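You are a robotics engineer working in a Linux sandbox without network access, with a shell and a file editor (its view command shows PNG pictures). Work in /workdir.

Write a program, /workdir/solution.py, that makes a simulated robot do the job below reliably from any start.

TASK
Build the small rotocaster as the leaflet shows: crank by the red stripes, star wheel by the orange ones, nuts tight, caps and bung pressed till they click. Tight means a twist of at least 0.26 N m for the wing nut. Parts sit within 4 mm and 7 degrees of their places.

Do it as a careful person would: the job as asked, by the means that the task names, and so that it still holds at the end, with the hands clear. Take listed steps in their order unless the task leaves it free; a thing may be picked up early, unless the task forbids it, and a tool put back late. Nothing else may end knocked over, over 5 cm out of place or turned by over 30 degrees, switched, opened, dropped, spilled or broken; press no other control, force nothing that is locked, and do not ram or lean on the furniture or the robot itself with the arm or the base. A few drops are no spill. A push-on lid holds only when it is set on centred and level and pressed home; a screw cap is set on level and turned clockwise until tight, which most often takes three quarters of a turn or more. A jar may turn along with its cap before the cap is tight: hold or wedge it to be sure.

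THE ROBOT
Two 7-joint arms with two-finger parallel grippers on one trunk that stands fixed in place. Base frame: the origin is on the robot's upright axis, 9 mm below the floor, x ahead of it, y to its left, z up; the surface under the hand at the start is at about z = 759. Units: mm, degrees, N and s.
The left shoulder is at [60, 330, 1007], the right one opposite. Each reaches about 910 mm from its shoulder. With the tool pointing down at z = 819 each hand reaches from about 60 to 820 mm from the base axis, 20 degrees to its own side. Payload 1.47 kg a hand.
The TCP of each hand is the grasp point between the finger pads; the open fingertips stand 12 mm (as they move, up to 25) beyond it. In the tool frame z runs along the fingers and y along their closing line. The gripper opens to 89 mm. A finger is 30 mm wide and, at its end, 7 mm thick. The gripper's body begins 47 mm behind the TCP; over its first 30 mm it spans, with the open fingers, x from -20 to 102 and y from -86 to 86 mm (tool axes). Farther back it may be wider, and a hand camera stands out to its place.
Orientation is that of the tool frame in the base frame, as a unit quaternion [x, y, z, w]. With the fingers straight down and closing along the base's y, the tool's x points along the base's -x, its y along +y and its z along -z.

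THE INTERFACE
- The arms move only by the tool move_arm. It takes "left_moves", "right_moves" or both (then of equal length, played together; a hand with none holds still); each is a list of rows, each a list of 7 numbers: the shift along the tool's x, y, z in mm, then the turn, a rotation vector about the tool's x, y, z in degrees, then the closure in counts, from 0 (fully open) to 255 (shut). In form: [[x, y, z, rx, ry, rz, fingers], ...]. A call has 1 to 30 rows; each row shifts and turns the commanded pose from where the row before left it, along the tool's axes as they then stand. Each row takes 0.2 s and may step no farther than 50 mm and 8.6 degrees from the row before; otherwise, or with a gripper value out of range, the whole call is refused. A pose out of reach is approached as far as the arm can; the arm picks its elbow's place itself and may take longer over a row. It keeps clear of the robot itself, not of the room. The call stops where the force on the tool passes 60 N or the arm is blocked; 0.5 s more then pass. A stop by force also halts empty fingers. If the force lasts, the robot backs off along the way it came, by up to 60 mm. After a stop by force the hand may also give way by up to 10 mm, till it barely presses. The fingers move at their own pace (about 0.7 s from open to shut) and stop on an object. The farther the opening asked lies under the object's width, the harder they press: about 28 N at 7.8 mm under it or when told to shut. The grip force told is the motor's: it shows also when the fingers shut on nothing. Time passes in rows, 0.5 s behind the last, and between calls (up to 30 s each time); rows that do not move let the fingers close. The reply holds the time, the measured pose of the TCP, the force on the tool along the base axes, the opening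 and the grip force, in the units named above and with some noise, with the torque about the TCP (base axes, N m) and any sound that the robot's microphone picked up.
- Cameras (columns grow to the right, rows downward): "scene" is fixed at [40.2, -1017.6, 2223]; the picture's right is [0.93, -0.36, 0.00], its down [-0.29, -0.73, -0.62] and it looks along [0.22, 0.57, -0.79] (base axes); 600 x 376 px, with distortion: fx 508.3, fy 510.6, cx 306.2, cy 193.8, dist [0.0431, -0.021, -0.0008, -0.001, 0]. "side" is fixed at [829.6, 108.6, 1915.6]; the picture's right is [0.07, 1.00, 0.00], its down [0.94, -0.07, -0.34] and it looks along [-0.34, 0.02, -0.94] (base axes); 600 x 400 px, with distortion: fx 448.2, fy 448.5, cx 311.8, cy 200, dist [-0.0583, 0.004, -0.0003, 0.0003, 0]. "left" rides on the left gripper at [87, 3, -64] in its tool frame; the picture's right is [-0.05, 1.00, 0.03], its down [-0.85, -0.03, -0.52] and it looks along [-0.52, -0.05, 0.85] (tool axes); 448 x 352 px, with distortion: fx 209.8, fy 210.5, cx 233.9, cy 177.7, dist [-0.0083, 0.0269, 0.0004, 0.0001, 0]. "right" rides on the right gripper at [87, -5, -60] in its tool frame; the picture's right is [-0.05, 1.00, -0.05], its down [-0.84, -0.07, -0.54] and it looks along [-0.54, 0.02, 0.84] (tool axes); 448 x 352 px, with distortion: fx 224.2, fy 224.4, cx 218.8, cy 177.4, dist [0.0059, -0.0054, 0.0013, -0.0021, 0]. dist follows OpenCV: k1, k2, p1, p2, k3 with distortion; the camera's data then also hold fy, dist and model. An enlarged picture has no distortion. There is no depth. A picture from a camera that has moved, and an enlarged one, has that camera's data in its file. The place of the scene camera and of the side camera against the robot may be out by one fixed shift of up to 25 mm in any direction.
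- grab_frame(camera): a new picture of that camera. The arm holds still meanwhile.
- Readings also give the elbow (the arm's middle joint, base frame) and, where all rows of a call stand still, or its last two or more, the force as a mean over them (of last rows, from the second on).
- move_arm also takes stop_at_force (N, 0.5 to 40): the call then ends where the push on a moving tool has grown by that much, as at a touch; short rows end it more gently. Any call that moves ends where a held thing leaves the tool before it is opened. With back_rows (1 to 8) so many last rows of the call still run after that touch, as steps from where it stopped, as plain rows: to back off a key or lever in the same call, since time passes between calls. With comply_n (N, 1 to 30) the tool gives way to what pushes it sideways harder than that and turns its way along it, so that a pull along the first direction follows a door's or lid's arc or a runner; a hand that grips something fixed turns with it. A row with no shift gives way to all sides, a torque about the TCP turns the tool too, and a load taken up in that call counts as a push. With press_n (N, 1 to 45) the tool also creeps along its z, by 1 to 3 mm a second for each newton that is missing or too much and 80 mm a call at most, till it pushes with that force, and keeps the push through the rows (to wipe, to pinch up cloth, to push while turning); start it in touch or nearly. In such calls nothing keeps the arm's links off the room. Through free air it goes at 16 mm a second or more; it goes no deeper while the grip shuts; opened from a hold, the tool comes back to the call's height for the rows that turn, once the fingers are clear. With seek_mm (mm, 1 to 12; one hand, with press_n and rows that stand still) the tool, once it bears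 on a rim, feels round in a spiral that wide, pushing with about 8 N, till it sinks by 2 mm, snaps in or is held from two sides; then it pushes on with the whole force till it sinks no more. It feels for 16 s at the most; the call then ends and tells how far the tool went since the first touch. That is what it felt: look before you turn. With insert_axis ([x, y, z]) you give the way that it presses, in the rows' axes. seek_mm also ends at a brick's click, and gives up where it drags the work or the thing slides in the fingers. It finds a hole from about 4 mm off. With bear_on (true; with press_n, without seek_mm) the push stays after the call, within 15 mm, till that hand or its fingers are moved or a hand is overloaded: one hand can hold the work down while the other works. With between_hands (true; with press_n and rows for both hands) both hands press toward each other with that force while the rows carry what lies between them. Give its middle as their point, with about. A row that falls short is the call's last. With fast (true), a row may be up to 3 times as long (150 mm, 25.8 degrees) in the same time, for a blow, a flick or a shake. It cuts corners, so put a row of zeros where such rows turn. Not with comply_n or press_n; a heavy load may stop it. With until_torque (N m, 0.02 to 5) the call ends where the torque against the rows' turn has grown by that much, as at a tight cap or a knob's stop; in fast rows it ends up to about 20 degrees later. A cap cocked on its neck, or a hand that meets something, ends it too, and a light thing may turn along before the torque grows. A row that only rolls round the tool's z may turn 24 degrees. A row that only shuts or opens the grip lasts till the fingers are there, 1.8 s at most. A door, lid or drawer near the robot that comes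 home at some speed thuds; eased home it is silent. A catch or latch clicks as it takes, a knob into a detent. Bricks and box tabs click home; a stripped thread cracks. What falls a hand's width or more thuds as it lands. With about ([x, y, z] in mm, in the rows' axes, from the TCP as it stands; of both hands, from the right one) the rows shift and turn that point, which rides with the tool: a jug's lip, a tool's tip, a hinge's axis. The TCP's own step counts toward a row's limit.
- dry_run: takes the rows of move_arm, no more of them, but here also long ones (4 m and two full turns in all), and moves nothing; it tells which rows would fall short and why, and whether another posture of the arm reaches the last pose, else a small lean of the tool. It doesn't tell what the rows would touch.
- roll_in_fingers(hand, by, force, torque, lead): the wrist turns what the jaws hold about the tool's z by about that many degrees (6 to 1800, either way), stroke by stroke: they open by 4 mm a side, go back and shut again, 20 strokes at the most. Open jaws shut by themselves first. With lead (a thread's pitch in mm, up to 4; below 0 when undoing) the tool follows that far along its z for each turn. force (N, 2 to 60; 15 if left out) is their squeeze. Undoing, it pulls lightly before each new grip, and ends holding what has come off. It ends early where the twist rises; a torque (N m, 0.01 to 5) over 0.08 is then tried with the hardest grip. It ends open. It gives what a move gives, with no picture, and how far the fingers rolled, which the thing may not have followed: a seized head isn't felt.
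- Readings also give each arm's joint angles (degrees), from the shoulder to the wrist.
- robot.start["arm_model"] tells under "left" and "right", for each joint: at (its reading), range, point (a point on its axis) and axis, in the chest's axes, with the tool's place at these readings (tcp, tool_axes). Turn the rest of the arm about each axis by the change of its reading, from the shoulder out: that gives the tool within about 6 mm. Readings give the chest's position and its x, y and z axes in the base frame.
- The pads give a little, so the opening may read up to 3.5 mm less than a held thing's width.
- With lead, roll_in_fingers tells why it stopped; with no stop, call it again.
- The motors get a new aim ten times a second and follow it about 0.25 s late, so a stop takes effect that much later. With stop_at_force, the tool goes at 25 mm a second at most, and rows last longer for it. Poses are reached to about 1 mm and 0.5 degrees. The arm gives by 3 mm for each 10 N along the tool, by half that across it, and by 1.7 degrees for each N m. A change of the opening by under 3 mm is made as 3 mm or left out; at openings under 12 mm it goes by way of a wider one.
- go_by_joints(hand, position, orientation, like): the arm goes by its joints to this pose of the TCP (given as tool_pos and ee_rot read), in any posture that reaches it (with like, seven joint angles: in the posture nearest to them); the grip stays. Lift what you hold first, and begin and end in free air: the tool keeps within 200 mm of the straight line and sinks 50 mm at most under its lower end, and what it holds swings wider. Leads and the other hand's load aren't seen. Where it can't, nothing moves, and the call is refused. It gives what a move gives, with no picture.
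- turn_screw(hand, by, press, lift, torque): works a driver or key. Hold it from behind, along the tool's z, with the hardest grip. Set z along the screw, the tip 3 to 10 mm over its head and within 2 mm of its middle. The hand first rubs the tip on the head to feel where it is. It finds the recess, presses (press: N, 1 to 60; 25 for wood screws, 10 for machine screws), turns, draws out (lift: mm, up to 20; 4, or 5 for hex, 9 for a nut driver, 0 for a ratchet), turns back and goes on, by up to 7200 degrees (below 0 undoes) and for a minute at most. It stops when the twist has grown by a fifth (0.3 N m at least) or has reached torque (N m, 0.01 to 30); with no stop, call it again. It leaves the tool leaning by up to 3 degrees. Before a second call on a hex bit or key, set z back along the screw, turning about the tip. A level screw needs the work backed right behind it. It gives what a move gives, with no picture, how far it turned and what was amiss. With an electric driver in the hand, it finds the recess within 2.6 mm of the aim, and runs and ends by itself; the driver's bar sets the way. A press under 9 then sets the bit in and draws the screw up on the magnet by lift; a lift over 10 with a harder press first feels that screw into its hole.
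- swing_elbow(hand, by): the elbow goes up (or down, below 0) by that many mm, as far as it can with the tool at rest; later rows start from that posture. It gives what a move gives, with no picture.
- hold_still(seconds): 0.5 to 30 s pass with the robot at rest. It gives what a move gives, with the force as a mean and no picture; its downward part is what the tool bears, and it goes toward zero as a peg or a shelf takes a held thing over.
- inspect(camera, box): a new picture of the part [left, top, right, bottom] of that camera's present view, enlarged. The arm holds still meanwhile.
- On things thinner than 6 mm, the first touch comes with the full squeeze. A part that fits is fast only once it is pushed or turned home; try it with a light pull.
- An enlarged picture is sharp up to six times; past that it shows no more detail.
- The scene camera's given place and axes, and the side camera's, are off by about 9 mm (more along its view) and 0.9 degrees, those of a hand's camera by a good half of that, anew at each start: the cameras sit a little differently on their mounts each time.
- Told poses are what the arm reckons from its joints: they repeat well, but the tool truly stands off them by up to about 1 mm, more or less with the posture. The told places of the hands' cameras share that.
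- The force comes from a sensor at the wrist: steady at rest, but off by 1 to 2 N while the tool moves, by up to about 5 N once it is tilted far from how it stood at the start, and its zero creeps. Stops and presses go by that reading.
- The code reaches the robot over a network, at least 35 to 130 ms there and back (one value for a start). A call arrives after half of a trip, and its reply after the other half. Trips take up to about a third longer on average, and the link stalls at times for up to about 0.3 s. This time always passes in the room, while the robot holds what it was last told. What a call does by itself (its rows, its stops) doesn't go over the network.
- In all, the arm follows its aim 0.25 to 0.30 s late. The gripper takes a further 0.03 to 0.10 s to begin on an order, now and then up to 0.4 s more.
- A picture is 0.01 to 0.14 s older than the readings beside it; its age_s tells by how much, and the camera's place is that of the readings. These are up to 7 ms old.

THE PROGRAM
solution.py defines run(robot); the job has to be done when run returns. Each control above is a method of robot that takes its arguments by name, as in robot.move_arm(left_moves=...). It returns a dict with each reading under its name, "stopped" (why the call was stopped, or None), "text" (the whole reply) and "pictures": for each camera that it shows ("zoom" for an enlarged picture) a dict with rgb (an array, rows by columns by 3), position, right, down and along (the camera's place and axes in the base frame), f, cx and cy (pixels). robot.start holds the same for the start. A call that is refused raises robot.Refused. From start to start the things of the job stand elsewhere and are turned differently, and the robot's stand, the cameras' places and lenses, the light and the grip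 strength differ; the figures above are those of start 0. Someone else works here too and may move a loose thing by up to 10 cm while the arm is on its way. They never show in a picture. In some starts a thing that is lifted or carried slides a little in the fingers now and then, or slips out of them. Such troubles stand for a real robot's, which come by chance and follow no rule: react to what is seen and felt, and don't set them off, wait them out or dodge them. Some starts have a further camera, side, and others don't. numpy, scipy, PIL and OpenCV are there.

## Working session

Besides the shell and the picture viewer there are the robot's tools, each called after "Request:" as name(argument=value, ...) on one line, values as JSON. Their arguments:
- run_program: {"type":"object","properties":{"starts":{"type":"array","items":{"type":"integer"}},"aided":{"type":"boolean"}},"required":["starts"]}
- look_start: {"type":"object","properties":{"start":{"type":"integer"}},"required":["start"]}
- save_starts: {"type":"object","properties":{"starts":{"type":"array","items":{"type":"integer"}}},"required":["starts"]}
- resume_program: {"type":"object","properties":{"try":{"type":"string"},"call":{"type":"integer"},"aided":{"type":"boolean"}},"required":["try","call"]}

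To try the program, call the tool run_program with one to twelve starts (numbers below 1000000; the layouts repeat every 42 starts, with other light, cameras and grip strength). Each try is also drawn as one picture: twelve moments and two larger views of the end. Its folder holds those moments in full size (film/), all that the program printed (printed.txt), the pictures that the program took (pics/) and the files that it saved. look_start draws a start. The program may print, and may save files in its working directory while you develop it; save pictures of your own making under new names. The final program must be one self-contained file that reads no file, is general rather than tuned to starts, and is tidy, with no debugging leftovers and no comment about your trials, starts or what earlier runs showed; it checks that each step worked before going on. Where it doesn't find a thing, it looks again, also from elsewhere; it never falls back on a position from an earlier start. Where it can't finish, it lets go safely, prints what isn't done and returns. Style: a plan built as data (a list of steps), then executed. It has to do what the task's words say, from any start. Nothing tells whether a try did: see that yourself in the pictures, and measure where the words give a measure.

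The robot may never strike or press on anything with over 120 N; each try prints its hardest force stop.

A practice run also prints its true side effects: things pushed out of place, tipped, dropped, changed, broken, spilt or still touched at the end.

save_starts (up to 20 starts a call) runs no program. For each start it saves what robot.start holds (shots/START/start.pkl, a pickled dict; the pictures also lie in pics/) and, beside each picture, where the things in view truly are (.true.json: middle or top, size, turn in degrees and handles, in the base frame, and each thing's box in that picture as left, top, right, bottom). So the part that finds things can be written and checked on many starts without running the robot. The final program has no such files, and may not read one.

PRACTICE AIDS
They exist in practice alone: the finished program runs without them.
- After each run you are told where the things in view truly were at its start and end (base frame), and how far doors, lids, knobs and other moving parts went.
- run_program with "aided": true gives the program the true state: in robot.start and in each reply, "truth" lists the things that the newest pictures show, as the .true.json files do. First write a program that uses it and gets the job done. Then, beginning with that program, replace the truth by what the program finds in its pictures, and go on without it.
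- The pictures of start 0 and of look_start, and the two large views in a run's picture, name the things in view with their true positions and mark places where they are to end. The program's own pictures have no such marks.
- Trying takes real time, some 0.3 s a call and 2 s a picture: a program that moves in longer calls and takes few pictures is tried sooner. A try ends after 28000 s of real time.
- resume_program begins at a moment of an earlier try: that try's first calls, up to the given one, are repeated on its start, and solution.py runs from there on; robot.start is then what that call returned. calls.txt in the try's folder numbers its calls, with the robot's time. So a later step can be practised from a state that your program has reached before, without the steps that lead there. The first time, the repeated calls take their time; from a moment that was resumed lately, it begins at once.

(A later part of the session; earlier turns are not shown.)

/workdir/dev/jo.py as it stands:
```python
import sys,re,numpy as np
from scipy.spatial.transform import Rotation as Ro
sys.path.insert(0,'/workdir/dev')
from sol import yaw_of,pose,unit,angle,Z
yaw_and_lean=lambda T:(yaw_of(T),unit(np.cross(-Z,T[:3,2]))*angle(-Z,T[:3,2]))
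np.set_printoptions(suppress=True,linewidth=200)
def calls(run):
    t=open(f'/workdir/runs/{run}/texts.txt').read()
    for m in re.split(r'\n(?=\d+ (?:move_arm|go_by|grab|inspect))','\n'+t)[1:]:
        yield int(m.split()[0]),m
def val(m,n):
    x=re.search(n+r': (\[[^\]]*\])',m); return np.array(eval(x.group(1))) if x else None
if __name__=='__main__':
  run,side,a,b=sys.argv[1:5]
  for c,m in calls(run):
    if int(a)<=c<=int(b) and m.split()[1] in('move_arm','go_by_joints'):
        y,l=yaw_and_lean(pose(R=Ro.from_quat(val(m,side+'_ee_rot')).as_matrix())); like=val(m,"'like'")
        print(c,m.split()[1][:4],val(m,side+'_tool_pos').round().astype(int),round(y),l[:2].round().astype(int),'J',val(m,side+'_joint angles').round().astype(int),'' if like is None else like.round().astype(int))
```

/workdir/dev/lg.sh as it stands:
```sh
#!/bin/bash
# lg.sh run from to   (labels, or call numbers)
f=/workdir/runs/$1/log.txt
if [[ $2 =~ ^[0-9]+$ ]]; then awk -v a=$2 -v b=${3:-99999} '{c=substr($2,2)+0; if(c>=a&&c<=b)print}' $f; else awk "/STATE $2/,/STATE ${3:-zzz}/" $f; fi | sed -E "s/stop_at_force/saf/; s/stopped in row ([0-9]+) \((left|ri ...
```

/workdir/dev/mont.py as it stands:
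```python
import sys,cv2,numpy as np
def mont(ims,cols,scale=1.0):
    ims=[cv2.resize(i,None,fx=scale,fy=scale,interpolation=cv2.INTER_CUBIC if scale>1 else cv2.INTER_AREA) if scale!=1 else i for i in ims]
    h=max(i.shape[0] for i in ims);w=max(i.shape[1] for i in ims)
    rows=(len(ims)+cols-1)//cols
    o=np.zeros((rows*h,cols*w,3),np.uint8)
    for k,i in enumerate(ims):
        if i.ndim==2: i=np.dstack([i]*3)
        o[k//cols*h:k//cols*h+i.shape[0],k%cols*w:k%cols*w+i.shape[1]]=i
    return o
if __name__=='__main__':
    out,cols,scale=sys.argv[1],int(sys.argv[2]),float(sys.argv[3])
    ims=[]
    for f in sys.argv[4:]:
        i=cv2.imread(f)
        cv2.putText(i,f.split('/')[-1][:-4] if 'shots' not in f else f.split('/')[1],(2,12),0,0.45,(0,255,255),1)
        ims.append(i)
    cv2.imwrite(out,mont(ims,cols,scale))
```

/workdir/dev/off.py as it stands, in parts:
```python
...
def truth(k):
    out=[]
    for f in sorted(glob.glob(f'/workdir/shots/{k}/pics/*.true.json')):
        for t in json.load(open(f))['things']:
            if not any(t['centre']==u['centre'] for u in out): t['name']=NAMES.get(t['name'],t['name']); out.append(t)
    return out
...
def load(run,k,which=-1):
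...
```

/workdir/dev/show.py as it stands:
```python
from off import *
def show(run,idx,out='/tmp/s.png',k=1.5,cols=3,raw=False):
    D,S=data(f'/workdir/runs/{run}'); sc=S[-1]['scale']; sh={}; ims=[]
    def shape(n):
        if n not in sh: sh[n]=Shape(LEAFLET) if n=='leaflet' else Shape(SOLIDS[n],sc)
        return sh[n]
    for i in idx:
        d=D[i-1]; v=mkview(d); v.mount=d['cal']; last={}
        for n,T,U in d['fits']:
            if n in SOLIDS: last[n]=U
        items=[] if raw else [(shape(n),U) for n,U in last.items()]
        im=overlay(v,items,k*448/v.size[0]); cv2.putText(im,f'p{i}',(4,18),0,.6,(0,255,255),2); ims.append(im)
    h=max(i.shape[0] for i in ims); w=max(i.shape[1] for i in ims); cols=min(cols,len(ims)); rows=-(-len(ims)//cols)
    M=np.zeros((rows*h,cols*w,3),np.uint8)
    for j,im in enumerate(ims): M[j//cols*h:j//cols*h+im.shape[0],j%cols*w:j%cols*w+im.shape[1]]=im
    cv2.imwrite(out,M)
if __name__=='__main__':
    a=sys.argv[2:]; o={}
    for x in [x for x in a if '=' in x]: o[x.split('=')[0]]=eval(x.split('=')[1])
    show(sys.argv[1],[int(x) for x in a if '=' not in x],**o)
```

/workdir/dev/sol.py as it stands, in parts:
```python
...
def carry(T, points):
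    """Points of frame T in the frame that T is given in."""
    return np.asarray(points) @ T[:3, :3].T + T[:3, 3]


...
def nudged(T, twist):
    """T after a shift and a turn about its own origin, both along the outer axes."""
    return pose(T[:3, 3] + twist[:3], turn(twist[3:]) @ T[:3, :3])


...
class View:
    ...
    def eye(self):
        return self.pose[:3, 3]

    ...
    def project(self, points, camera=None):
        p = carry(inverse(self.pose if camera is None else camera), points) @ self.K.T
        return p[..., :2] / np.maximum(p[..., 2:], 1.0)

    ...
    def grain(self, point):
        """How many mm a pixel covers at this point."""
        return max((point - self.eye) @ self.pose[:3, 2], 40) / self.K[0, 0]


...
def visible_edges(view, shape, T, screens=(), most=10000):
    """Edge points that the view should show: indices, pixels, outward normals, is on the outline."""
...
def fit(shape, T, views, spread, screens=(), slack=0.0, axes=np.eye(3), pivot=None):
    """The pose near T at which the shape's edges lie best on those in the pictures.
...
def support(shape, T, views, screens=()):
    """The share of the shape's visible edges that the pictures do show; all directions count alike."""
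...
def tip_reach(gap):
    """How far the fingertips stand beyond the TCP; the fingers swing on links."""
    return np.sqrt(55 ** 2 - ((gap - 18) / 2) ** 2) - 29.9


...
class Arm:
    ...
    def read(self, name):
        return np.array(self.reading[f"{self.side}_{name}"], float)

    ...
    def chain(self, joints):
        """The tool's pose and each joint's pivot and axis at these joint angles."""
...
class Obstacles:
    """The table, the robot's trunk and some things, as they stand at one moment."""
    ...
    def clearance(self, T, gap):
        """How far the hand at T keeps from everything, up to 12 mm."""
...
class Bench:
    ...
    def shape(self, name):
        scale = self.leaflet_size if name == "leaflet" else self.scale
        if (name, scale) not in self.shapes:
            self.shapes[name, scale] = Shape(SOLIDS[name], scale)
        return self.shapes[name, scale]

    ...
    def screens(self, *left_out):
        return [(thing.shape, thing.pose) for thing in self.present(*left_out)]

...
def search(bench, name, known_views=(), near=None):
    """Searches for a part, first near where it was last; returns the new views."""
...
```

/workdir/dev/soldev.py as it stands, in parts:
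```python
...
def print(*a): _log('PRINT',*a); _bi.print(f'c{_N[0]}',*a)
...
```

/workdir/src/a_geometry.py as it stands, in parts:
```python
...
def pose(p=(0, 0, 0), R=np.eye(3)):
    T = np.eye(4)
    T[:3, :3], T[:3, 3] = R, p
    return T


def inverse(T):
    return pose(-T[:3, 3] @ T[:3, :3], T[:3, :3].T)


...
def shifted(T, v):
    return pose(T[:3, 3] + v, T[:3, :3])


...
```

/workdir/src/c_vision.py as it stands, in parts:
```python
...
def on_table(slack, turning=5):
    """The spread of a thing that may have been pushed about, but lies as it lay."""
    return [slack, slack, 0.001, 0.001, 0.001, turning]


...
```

View /tmp/s.png

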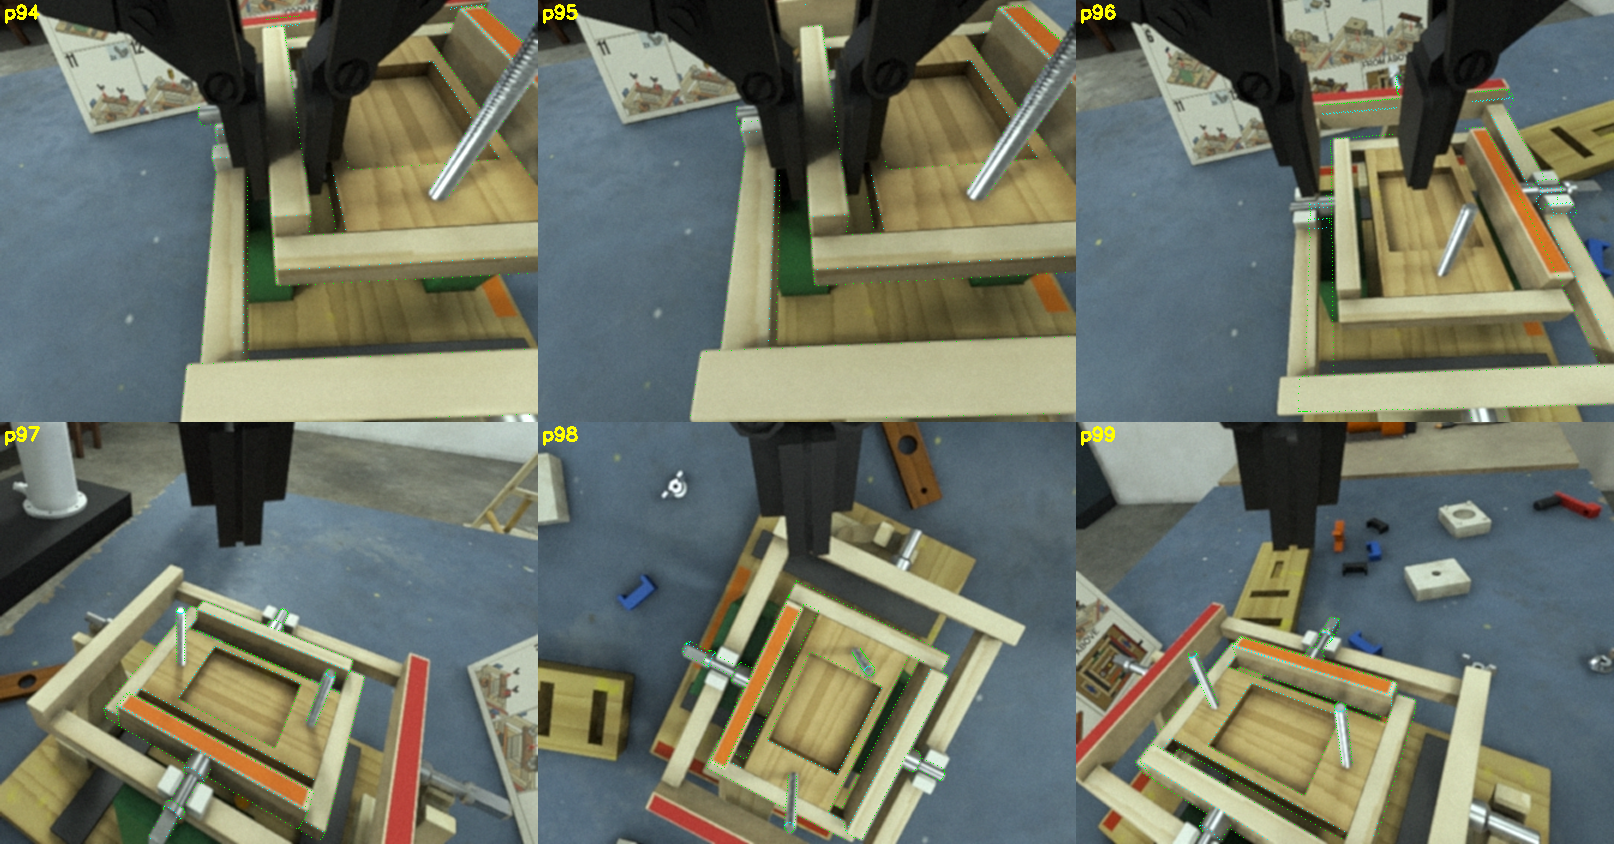

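```bash
cd /workdir/dev && cat > rd.py <<'EOF'
from jo import *
run,side,a,b=sys.argv[1:5]
for c,m in calls(run):
    if int(a)<=c<=int(b) and m.split()[1] in('move_arm','go_by_joints'):
        h=re.search(r'heard: (.*)',m)
        print(c,val(m,side+'_tool_pos'),'F',val(m,side+'_contact_force'),'M',val(m,side+'_moment'),'g',re.search(side+r'_finger_gap: (\S+)',m).group(1),re.search(side+r'_grasp_force: (\S+)',m).group(1),h.group(1)[:50] if h else '')
EOF
python3 rd.py 028_start17 right 372 380; for k in 1 3 5 12 14 16 18; do c=$(../dev/lg.sh 028_start$k "inner frame" "red-side upright's" | grep "(state)" | head -1 | sed -E 's/\[c([0-9]+).*/\1/'); s=$(../dev/lg.sh 028_start$k "inner frame" "red-side upright's" | grep "take inner" | tail -1 | awk '{print $6}'); echo -n "$k: "; python3 rd.py 028_start$k $s $((c+1)) $((c+1)); done; grep -n -A8 '"outer frame"\|"inner frame"' ../src/b_parts.py | head -30
```

```text
372 [581.2 -18.2 911.7] F [-1.2 -0.3  5.1] M [-0.08  0.01  0.  ] g 11.9 28.2 
373 [581.  -18.5 912.1] F [ 0.2  0.  -0.6] M [0.08 0.05 0.  ] g 11.9 28.0 
374 [580.9 -18.4 913.1] F [-0.1  0.3 -0.9] M [0.02 0.02 0.  ] g 11.9 28.0 
376 [581.  -18.6 912.5] F [ 0.  -0.4 -1. ] M [-0.01  0.03 -0.01] g 33.7 0.1 
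377 [580.4 -19.  932.8] F [-0.1  0.2 -1.2] M [-0.06  0.02 -0.02] g 32.7 0.0 
378 [580.5 -18.6 993.9] F [0.2 0.4 0.3] M [-0.08  0.03  0.  ] g 33.3 0.2 
380 [580.4 -18.7 993.6] F [0.1 0.4 0.3] M [-0.07  0.02  0.  ] g 0.0 21.1 
1: 312 [466.6  -9.4 929.9] F [-0.1  0.3  0. ] M [-0.05 -0.04  0.  ] g 19.6 0.0 
3: 291 [428.9  -7.3 896.9] F [0.1 0.4 0. ] M [-0.06  0.01  0.  ] g 18.4 0.1 
5: 307 [582.6  81.5 910.8] F [-0.2  0.   0.2] M [ 0.02 -0.02  0.  ] g 17.9 0.0 
12: 361 [ 482.9 -104.5  904.2] F [ 0.1  0.  -0.5] M [0.01 0.02 0.01] g 19.5 0.0 
14: 364 [491.  -86.5 906.1] F [-0.7  0.4 -0.8] M [-0.06 -0.1  -0.01] g 18.4 0.1 
16: 391 [466.2 163.6 918.5] F [0.1 0.2 0.3] M [-0.05  0.02 -0.02] g 18.7 0.0 
18: 305 [478.1  -9.7 923.9] F [-0.6  0.  -0.4] M [ 0.   -0.1   0.01] g 19.6 0.0 
39:    "outer frame": [
40-        *mirrored("x", box((99.4, 113.6), 170.2, (0, 27.6), "pale")),
41-        *mirrored("y", box(198.8, (71.1, 85.1), (0, 13.8), "pale"), *fork(13.8, (71.1, 85.1), "white")),
42-        box((100.3, 112.7), 166.4, (27.6, 27.9), "red"), *axles("x", (113.6, 120.8, 139, 141), 1)],
43:    "inner frame": [
44-        *mirrored("x", box((63.2, 75.2), 116.2, (0, 13.8), "pale"),
45-                  lathed("z", {13.8: 6, 67.5: 6, 69: 4}, "steel", at=(50.2, 0))),
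46-        *mirrored("y", box(126.4, (46.1, 58.2), (0, 25.6), "pale")),
47-        box(126.4, 68, (0, 13.8), "wood", holes=[box(71, 55.2, (6, 13.8))]),
48-        box(122.4, (-57.3, -47), (25.6, 25.9), "orange"), *axles("y", (58.2, 68.5, 87, 88), -1)],
49-    "crank": [box((0, 15.6), 17.8, 17.8, "red", holes=[prism("x", rectangle(8.4, 8.4), (0, 15.6))]),
50-              box((9, 15.6), (-61.4, -8.9), 17.8, "red"), rod("x", 17.8, (15.6, 52.8), "black", at=(-52, 0))],
51-    "star wheel": [
--
87:    "outer frame": Kind(1, "red", SINGLE),
88:    "inner frame": Kind(1, "orange", SINGLE),
89-    "rest": Kind(2, "green", BRICK, [Z], [Y, X]),
90-    "upright": Kind(2, "pale", HALF_TURN, [Z], [Y]),
91-    "bung": Kind(1, "yellow", ROUND, [Z], [X, -Z]),
92-    "batten": Kind(1, "brown", BRICK, [Z], [Y]),
93-    "crank": Kind(1, "red", SINGLE, [Z], [-Z, unit([1, -0.17, 0])]),
94-    "star wheel": Kind(1, "orange", [A @ turn(Y * a) for A in BRICK for a in (0, 90)], [Z, Y]),
95-    "upper mould": Kind(1, "white", HALF_TURN, [Z], [Y, X, -Z]),
96-    "lower mould": Kind(1, "white", HALF_TURN, [Z], [Y, X, -Z]),
```

```bash
cd /workdir/dev && cat > t.py <<'EOF'
from off import *
for k,c in((17,375),(16,390),(14,363)):
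    b,V=load(28,k,c); a=b.active
    from jo import calls,val,Ro
    m=dict(calls(f'028_start{k}'))[c-1]; T=pose(val(m,a.side+'_tool_pos'),Ro.from_quat(val(m,a.side+'_ee_rot')).as_matrix())
    th=a.load; th.pose=T@a.hold
    print(k,'tool in frame',inverse(a.hold)[:3,3],'tip',tip_reach(12))
    for g in (32.9,26.9,21.9,18.9):
        print(g,[[round(Obstacles([t],b.table).clearance(shifted(T,Z*u),g),2) for t in (th,b.placed['outer frame'])] for u in (0,15,35)])
EOF
python3 t.py | sed 's/np.float64//g'; grep -n -A8 "def outside" ../src/a_geometry.py
```

```text
17 tool in frame [-25.85  49.75  34.05] tip 25.01812087098393
32.9 [[(0.0), (0.0)], [(5.29), (4.11)], [12, 12]]
26.9 [[(0.0), (0.01)], [(5.11), (3.81)], [12, 12]]
21.9 [[(0.0), (2.51)], [(3.48), (3.65)], [12, 12]]
18.9 [[(-0.11), (4.01)], [(1.98), (4.01)], [12, 12]]
16 tool in frame [-28.88  53.67  34.68] tip 25.01812087098393
32.9 [[(0.0), (0.0)], [(7.07), (3.17)], [12, 12]]
26.9 [[(0.0), (0.0)], [(6.89), (2.85)], [12, 12]]
21.9 [[(0.49), (2.15)], [(4.39), (2.71)], [12, 12]]
18.9 [[(1.99), (3.65)], [(2.89), (3.83)], [12, 12]]
14 tool in frame [-27.02 -51.42  33.26] tip 25.01812087098393
32.9 [[(0.0), (0.0)], [(5.68), (1.61)], [12, 12]]
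26.9 [[(0.0), (0.0)], [(5.53), (1.3)], [12, 12]]
21.9 [[(-0.02), (0.0)], [(4.92), (1.14)], [12, 12]]
18.9 [[(1.48), (0.87)], [(3.42), (1.11)], [12, 12]]
111:    def outside(self, points):
112-        """About how far the points lie outside the body; holes count as filled."""
113-        return (points @ self.normals.T - self.offsets).max(-1)
114-
115-    def contains(self, points):
116-        inside = self.outside(points) < 0
117-        for hole in self.holes:
118-            inside &= hole.outside(points) > 0
119-        return inside
--
212:    def outside(self, points):
213-        """About how far the nearest of the points is from the shape; holes count as filled."""
214-        return np.maximum.reduceat(points @ self.normals.T - self.offsets, self.first_planes, axis=1).min()
215-
216-    def _sample_edges(self, spacing):
217-        edges = [edge + (solid.colour,) for solid in self.solids for edge in solid.edges()]
218-        start, end, one, other, smooth, colour = map(np.array, zip(*edges))
219-        counts = np.ceil(np.linalg.norm(end - start, axis=1) / spacing - 0.25).astype(int)
220-        index = np.repeat(np.arange(len(edges)), counts)
```

```bash
cd /workdir/dev && cat > t.py <<'EOF'
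from off import *
import re
for r in sorted(glob.glob('/workdir/runs/028_start*')):
    L=open(r+'/log.txt').read().split('\n'); o={'left':[],'right':[]}; side=None
    for l in L:
        m=re.search(r' take .* (left|right) ',l)
        if m: side=m.group(1)
        m=re.search(r'   hand ([a-z ]+) \[([^\]]*)\]',l)
        if m and side: o[side].append([float(x) for x in m.group(2).split()]); side=None
    print(r[-7:],*[f'{s} n{len(v)} {np.median(v,0)} +-{np.std(v,0)}' for s,v in o.items()],[l.split('BEARINGS')[1][:6] for l in L if 'BEARINGS' in l])
EOF
python3 t.py; python3 show.py 028_start17 92 k=1.5
```

```text
_start1 left n6 [-0.25  0.2   0.1 ] +-[0.34 0.17 0.34] right n16 [-0.4  0.2  0. ] +-[0.7  0.2  0.45] [' True ']
start12 left n5 [0.2 0.4 0.1] +-[0.15 0.18 0.26] right n17 [0.1 0.2 0.2] +-[0.48 0.17 0.36] [' True ']
start14 left n5 [0.  0.  0.3] +-[0.36 0.25 0.41] right n20 [ 0.4   0.8  -0.55] +-[0.64 0.25 0.35] [' False', ' True ']
start16 left n8 [ 0.25 -0.3  -0.2 ] +-[0.69 0.25 0.56] right n15 [-0.2  0.6  0.1] +-[1.52 0.34 6.21] [' False', ' True ']
start17 left n4 [-0.5   0.25  0.1 ] +-[0.23 0.15 0.35] right n10 [-0.05  0.9   0.45] +-[0.75 0.32 0.73] [' False', ' True ']
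start18 left n5 [-0.9 -0.2  0.3] +-[0.32 0.15 0.47] right n18 [-0.1  -0.1   0.05] +-[0.55 0.13 1.12] [' True ']
_start3 left n6 [ 0.7 -0.3  0.3] +-[0.36 0.15 0.29] right n16 [0.05 0.3  0.1 ] +-[0.54 0.13 0.36] [' True ']
_start5 left n7 [-0.3  0.  -0.1] +-[0.4  0.11 0.33] right n15 [ 0.  -0.1  0.1] +-[0.89 0.14 0.45] [' True ']
```

```bash
cd /workdir/dev && cat > cal3.py <<'EOF'
from off import *
from jo import calls,val
import os
def sightings(run,k):
    f=f'/tmp/sight_{run}_{k}.pkl'
    b,V=load(run,k,'peg'); J=[]; last={}
    for c,m in calls(f'{run:03d}_start{k}'):
        if m.split()[1] in('move_arm','go_by_joints'):
            for s in('left','right'): last[s]=val(m,s+'_joint angles')
        else: J.append(dict(last))
    n=open(f'/workdir/runs/{run:03d}_start{k}/log.txt').read().count('BEARINGS'); idx=range(24*n-24,24*n)
    V=[V[i] for i in idx]
    for v,i in zip(V,idx): v.joints=J[i][v.arm.side]
    B=b.placed['board']; sc=b.screens(B)
    if not os.path.exists(f):
        out=[]
        for v in V:
            T=B.pose
            for slack in (8,3): T=fit(B.shape,T,[v],np.array([1,1,1,.1,.1,.1])*8/2.5,sc,slack)
            out.append((T,support(B.shape,T,[v],sc),B.shape.points[visible_edges(v,B.shape,T,sc)[0]]))
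        pickle.dump(out,open(f,'wb'))
    return b,V,pickle.load(open(f,'rb'))
def solve(b,V,S,mode,show=False):
    B=b.placed['board']; si=[(v,p[::30]/b.scale,v.project(carry(T,p[::30]))) for v,(T,s,p) in zip(V,S) if len(p)>350 and s>.68]
    for v in V:
        t,pv,ax=v.arm.chain(v.joints); v.J=np.c_[np.radians(np.cross(ax,t[:3,3]-pv)),ax].T
    extra={'none':[], 'joints':[.1]*14,'base':[1,1,1,.1,.1,.1],'views':[.5,.5,.5,.05,.05,.05]*len(si),'focal':[.01,2,2]*2,'shift':[.5,.5,.5]*len(si)}[mode]
    spread=np.r_[40,40,12,10,.2,np.tile([5,5,6,.5,.5,.5],2),extra]; w=np.r_[[.25]*17,[1]*len(extra)]
    def res(x):
        x=x*spread; T=nudged(B.pose,[*x[:3],0,0,x[3]]); M={a:nudged(a.told_mount,t) for a,t in zip(b.arms,x[5:17].reshape(2,6))}; e=x[17:]; o=[]
        for i,(v,p,px) in enumerate(si):
            C=v.carrier; r=v.arm.side=='right'
            if mode=='joints': C=nudged(C,v.J@e[7*r:7*r+7])
            if mode=='base' and r: C=pose(B.middle)@nudged(np.eye(4),e)@pose(-B.middle)@C
            if mode=='views': C=nudged(C,e[6*i:6*i+6])
            if mode=='shift': C=shifted(C,e[3*i:3*i+3])
            P=carry(T,p*(b.scale+x[4])); cam=C@M[v.arm]
            o.append((v.project(P,cam)-px).ravel()*v.grain(B.middle))
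        return o
    f=lambda x:np.concatenate([x*w]+[r/(.2+.001*np.linalg.norm(v.eye-B.middle)) for r,(v,_,_) in zip(res(x),si)])
    x=least_squares(f,0*spread,loss='soft_l1',max_nfev=15).x; R=res(x); x=x*spread
    print(f'{mode:7}',round(b.scale+x[4],3),(B.pose[:3,3]+x[:3]).round(1),x[5:11].round(1),x[11:17].round(1),'rms',np.sqrt(np.mean(np.concatenate(R[-14:])**2)).round(2),x[17:].round(2) if mode in('joints','base') else '')
    return x
if __name__=='__main__':
  for a in sys.argv[1:]:
    r,k=map(int,a.split(':')); b,V,S=sightings(r,k); print('==',k,truth(k)[0]['centre'],truth(k)[0]['size'][0]/340,truth(k)[0]['foot_top_z'])
    for mode in('none','base','joints','shift'): solve(b,V,S,mode)
EOF
(python3 cal3.py 28:17 28:18 > /tmp/a.txt 2>&1 & python3 cal3.py 28:14 28:16 > /tmp/b.txt 2>&1; wait); cat /tmp/a.txt /tmp/b.txt | sed -E 's/ +/ /g; s/([ [-])0\./\1./g'
```

```text
== 17 [603.0, -72.0, 773.0] .9852941176470589 [752.0, 794.0]
none .984 [602.4 -72.6 752. ] [ 3.4 4. .4 .5 .5 -.1] [-.8 -1.1 -. .8 -.2 .3] rms .93 
base .985 [601.8 -73.1 750.8] [4. 3.8 1.1 .4 .4 . ] [-1.6 -2.6 -2. .5 .1 .2] rms .21 [-1.86 -1.19 -2.65 -.08 .13 -.02]
joints .985 [602.3 -72.9 751.4] [4. 3.9 1.2 .4 .3 .1] [-1.3 -2.9 -2.1 .4 . .1] rms .17 [-.01 -. -.03 -.07 .03 .03 . -.04 .12 -. .16 -.01 -.02 -. ]
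shift .984 [602.8 -72.2 752.7] [ 4. 3.3 -.5 .4 .3 -. ] [-1.5 -2.8 -.7 .5 -. .1] rms .11 
== 18 [534.0, -38.0, 773.0] 1.0794117647058823 [749.0, 796.0]
none 1.076 [533.9 -38. 749.3] [-3.8 -1.6 .1 -. -. -.6] [ 6.4 4.2 2.6 .3 -.1 -.2] rms .2 
base 1.077 [533.9 -38.1 749.3] [-3.7 -1.6 .1 -. -. -.5] [ 6.4 4.2 2.4 .4 -.1 -.2] rms .18 [ .06 -.04 -.08 .07 .03 -.17]
joints 1.076 [533.6 -38.1 749.7] [-3.5 -1.5 .2 . -.1 -.6] [ 6.4 4.3 2.8 .4 -.1 -.2] rms .16 [ .05 -.06 -.05 .04 .06 .01 . -. -.12 .01 .11 . -.03 . ]
shift 1.077 [533.9 -38.1 749.2] [-3.6 -1.3 .1 . -.1 -.5] [ 6.5 4.3 2.6 .3 -.1 -.1] rms .08 
== 14 [545.0, -109.0, 768.0] .9852941176470589 [747.0, 789.0]
none .986 [ 546. -107.7 746.6] [-7.1 2.4 14.5 .2 . -.3] [ 4.2 1.2 -2.4 -. -.2 .7] rms .86 
base .986 [ 545.5 -108.5 745.7] [-6.8 2.7 15.2 .1 . -.2] [ 3.6 .7 -2.8 -.2 -. .7] rms .45 [-.98 -1.2 -1.75 -.32 .26 -.02]
joints .985 [ 545.7 -108.8 746.4] [-6.9 2.7 15.2 .1 . -.2] [ 4.5 -.3 -3.2 -.3 -.3 .4] rms .2 [-.03 -.01 .03 -.08 .04 .04 . -.02 .24 -.14 -.09 .16 .19 -. ]
shift .982 [ 546.1 -107.8 746.6] [-6.9 2.6 15.1 .2 . -.3] [ 4.1 -.7 -1.2 -.3 -.2 .5] rms .15 
== 16 [494.0, 109.0, 772.0] 1.0382352941176471 [749.0, 794.0]
none 1.036 [494.4 109.5 749.8] [-2.8 -.6 1.2 .1 .2 -.4] [-7. -2.5 11.9 -.1 . .2] rms .63 
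base 1.038 [494.2 108.4 748.9] [-3. . 1.7 .2 .2 -.3] [-7. -2.9 11.9 -.2 .1 .2] rms .28 [-.39 -1.62 -.64 -.24 .04 -.07]
joints 1.037 [494.1 109. 748.8] [-2.9 -.1 2.2 .1 .2 -.4] [-7.1 -3.3 11.9 -.3 .1 .1] rms .18 [ .01 -.09 -.06 .13 -. -.07 . .06 .03 -.07 .1 -.07 .04 -. ]
shift 1.036 [494.4 109.3 749.9] [-2.7 -.7 1. .1 .2 -.5] [-7.3 -3.7 12. -.4 .1 .1] rms .12 
```

```bash
cd /workdir/dev && sed -i "s/'joints':\[.1\]\*14,/'joints':[.1]*14,'joints3':[.03]*14,'joints1':[.012]*14,/; s/if mode=='joints': C/if mode[:6]=='joints': C/; s/if mode in('joints','base')/if 0/" cal3.py && cat > t.py <<'EOF'
from cal3 import *
for k in map(int,sys.argv[1:]):
    b,V,S=sightings(28,k); _,A=load(28,k,'peg'); J=[]; last={}; tr=truth(k)
    for c,m in calls(f'028_start{k}'):
        if m.split()[1] in('move_arm','go_by_joints'):
            for s in('left','right'): last[s]=val(m,s+'_joint angles')
        else: J.append(dict(last))
    import re
    P=[int(m.group(1))-1 for m in re.finditer(r' p(\d+)\]    sight',open(f'/workdir/runs/028_start{k}/log.txt').read())]
    items=[]
    for i in P:
        v=A[i]; n,T,U=v.d['fits'][0]; sh=b.shape(n)
        t=[t for t in tr if t['name']==n and np.linalg.norm(carry(U,sh.middle)-t['centre'])<6]
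        if t and n not in('board','crank','inner frame','outer frame'): items.append((v,J[i],n,U,np.array(t[0]['centre'])))
    print('==',k,len(items))
    for mode in('none','joints1','joints3','joints'):
        x=solve(b,V,S,mode); E=[]
        for v,j,n,U,c in items:
            r=v.side=='right'; a=b.arms[r]; C=v.d['carrier']
            if mode!='none':
                t,pv,ax=a.chain(j); C=nudged(C,np.c_[np.radians(np.cross(ax,t[:3,3]-pv)),ax].T@x[17+7*r:24+7*r])
            v.carrier=C; v.mount=nudged(a.told_mount,x[5+6*r:11+6*r]); v.screens=[(v.screens[0][0],C)]
            sh=b.shape(n); T=fit(sh,shifted(U,Z*x[2]),[v],on_table(4),[],6); E.append((carry(T,sh.middle)-c)[:2])
        E=np.array(E); print('       mean',E.mean(0),'rms',np.sqrt((E**2).mean(0)))
EOF
(python3 t.py 17 18 3 > /tmp/a.txt 2>&1 & python3 t.py 14 16 12 > /tmp/b.txt 2>&1; wait); cat /tmp/a.txt /tmp/b.txt | sed -E 's/ +/ /g; s/([ [-])0\./\1./g' | awk '/^==/{print;next} /mean/{print a,$0;next} {a=$1" "$NF}'; grep -n -A32 "^class View" ../src/c_vision.py
```

```text
== 17 8
none .93  mean [ .85 -.59] rms [1.28 .72]
== 14 12
none .86  mean [.76 .64] rms [1.37 .96]
6:class View:
7-    """A picture without distortion; its camera sits at `mount` on something at `carrier`."""
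8-
9-    def __init__(self, picture, carrier=np.eye(4), mount=None):
10-        self.K = np.array([[picture["f"], 0, picture["cx"] - 0.5],
11-                           [0, picture.get("fy", picture["f"]), picture["cy"] - 0.5], [0, 0, 1]])
12-        self.rgb = np.asarray(picture["rgb"]).astype(np.float32)
13-        if "dist" in picture:
14-            self.rgb = cv2.undistort(self.rgb, self.K, np.array(picture["dist"], float))
15-        self.size = np.array(self.rgb.shape[1::-1])
16-        self.carrier, self.arm, self.screens, self.outlines = carrier, None, [], {}
17-        self.mount = inverse(carrier) @ camera_pose(picture) if mount is None else mount
18-        self.light = cv2.GaussianBlur((self.rgb + 10) ** 2, (0, 0), 0.7)
19-
20-    @property
21-    def pose(self):
22-        return self.carrier @ self.mount
23-
24-    @property
25-    def eye(self):
26-        return self.pose[:3, 3]
27-
28-    @functools.cached_property
29-    def palette(self):
30-        return Palette(self)
31-
32-    def project(self, points, camera=None):
33-        p = carry(inverse(self.pose if camera is None else camera), points) @ self.K.T
34-        return p[..., :2] / np.maximum(p[..., 2:], 1.0)
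35-
36-    def shows(self, pixels, margin=0):
37-        return ((pixels >= margin) & (pixels <= self.size - 1 - margin)).all(-1)
38-
```

```bash
cd /workdir/dev && tail -5 /tmp/a.txt; grep -n "joints" cal3.py | cut -c1-200
```

```text
            ~~~~~~~^^^
  File "/workdir/dev/soldev.py", line 862, in chain
    for pivot, axis, by in zip(self.pivots, self.axes, joints - self.zero):
                                                       ~~~~~~~^~~~~~~~~~~
TypeError: unsupported operand type(s) for -: 'dict' and 'float'
8:        if m.split()[1] in('move_arm','go_by_joints'):
13:    for v,i in zip(V,idx): v.joints=J[i][v.arm.side]
26:        t,pv,ax=v.arm.chain(v.joints); v.J=np.c_[np.radians(np.cross(ax,t[:3,3]-pv)),ax].T
27:    extra={'none':[], 'joints':[.1]*14,'joints3':[.03]*14,'joints1':[.012]*14,'base':[1,1,1,.1,.1,.1],'views':[.5,.5,.5,.05,.05,.05]*len(si),'focal':[.01,2,2]*2,'shift':[.5,.5,.5]*len(si)}[mode]
33:            if mode[:6]=='joints': C=nudged(C,v.J@e[7*r:7*r+7])
47:    for mode in('none','base','joints','shift'): solve(b,V,S,mode)
```

```bash
cd /workdir/dev && sed -i 's/a.chain(j);/a.chain(j[v.side]);/' t.py && (python3 t.py 17 18 3 > /tmp/a.txt 2>&1 & python3 t.py 14 16 12 > /tmp/b.txt 2>&1; wait); cat /tmp/a.txt /tmp/b.txt | sed -E 's/ +/ /g; s/([ [-])0\./\1./g' | awk '/^==/{print;next} /mean/{print a,$0;next} {a=$1" "$NF}'
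```

```text
== 17 8
none .93  mean [ .85 -.59] rms [1.28 .72]
joints1 .18  mean [-.6 -.22] rms [.69 .41]
joints3 .17  mean [-.62 -.29] rms [.73 .43]
joints .17  mean [-.64 -.33] rms [.77 .45]
== 18 12
none .2  mean [ .1 -.21] rms [.33 .5 ]
joints1 .16  mean [ .08 -.19] rms [.34 .46]
joints3 .16  mean [-.01 -.21] rms [.35 .48]
joints .16  mean [-.16 -.22] rms [.41 .51]
== 3 12
none .39  mean [-.27 -.2 ] rms [.54 .44]
joints1 .15  mean [-.19 -.42] rms [.47 .57]
joints3 .15  mean [-.19 -.5 ] rms [.45 .62]
joints .15  mean [-.19 -.44] rms [.48 .6 ]
== 14 12
none .86  mean [.76 .64] rms [1.37 .96]
joints1 .2  mean [-.15 .01] rms [1.02 .99]
joints3 .2  mean [-.12 -.08] rms [1.03 .98]
joints .2  mean [ .02 -.04] rms [1.05 1.05]
== 16 12
none .63  mean [.62 .58] rms [.73 .68]
joints1 .18  mean [-.19 .14] rms [.42 .36]
joints3 .18  mean [-.22 .21] rms [.42 .39]
joints .18  mean [-.28 .36] rms [.42 .52]
== 12 12
none .27  mean [-.28 -.04] rms [.38 .3 ]
joints1 .21  mean [-.29 -.04] rms [.39 .34]
joints3 .19  mean [-.21 -.05] rms [.34 .41]
joints .18  mean [-.31 .01] rms [.43 .5 ]
```

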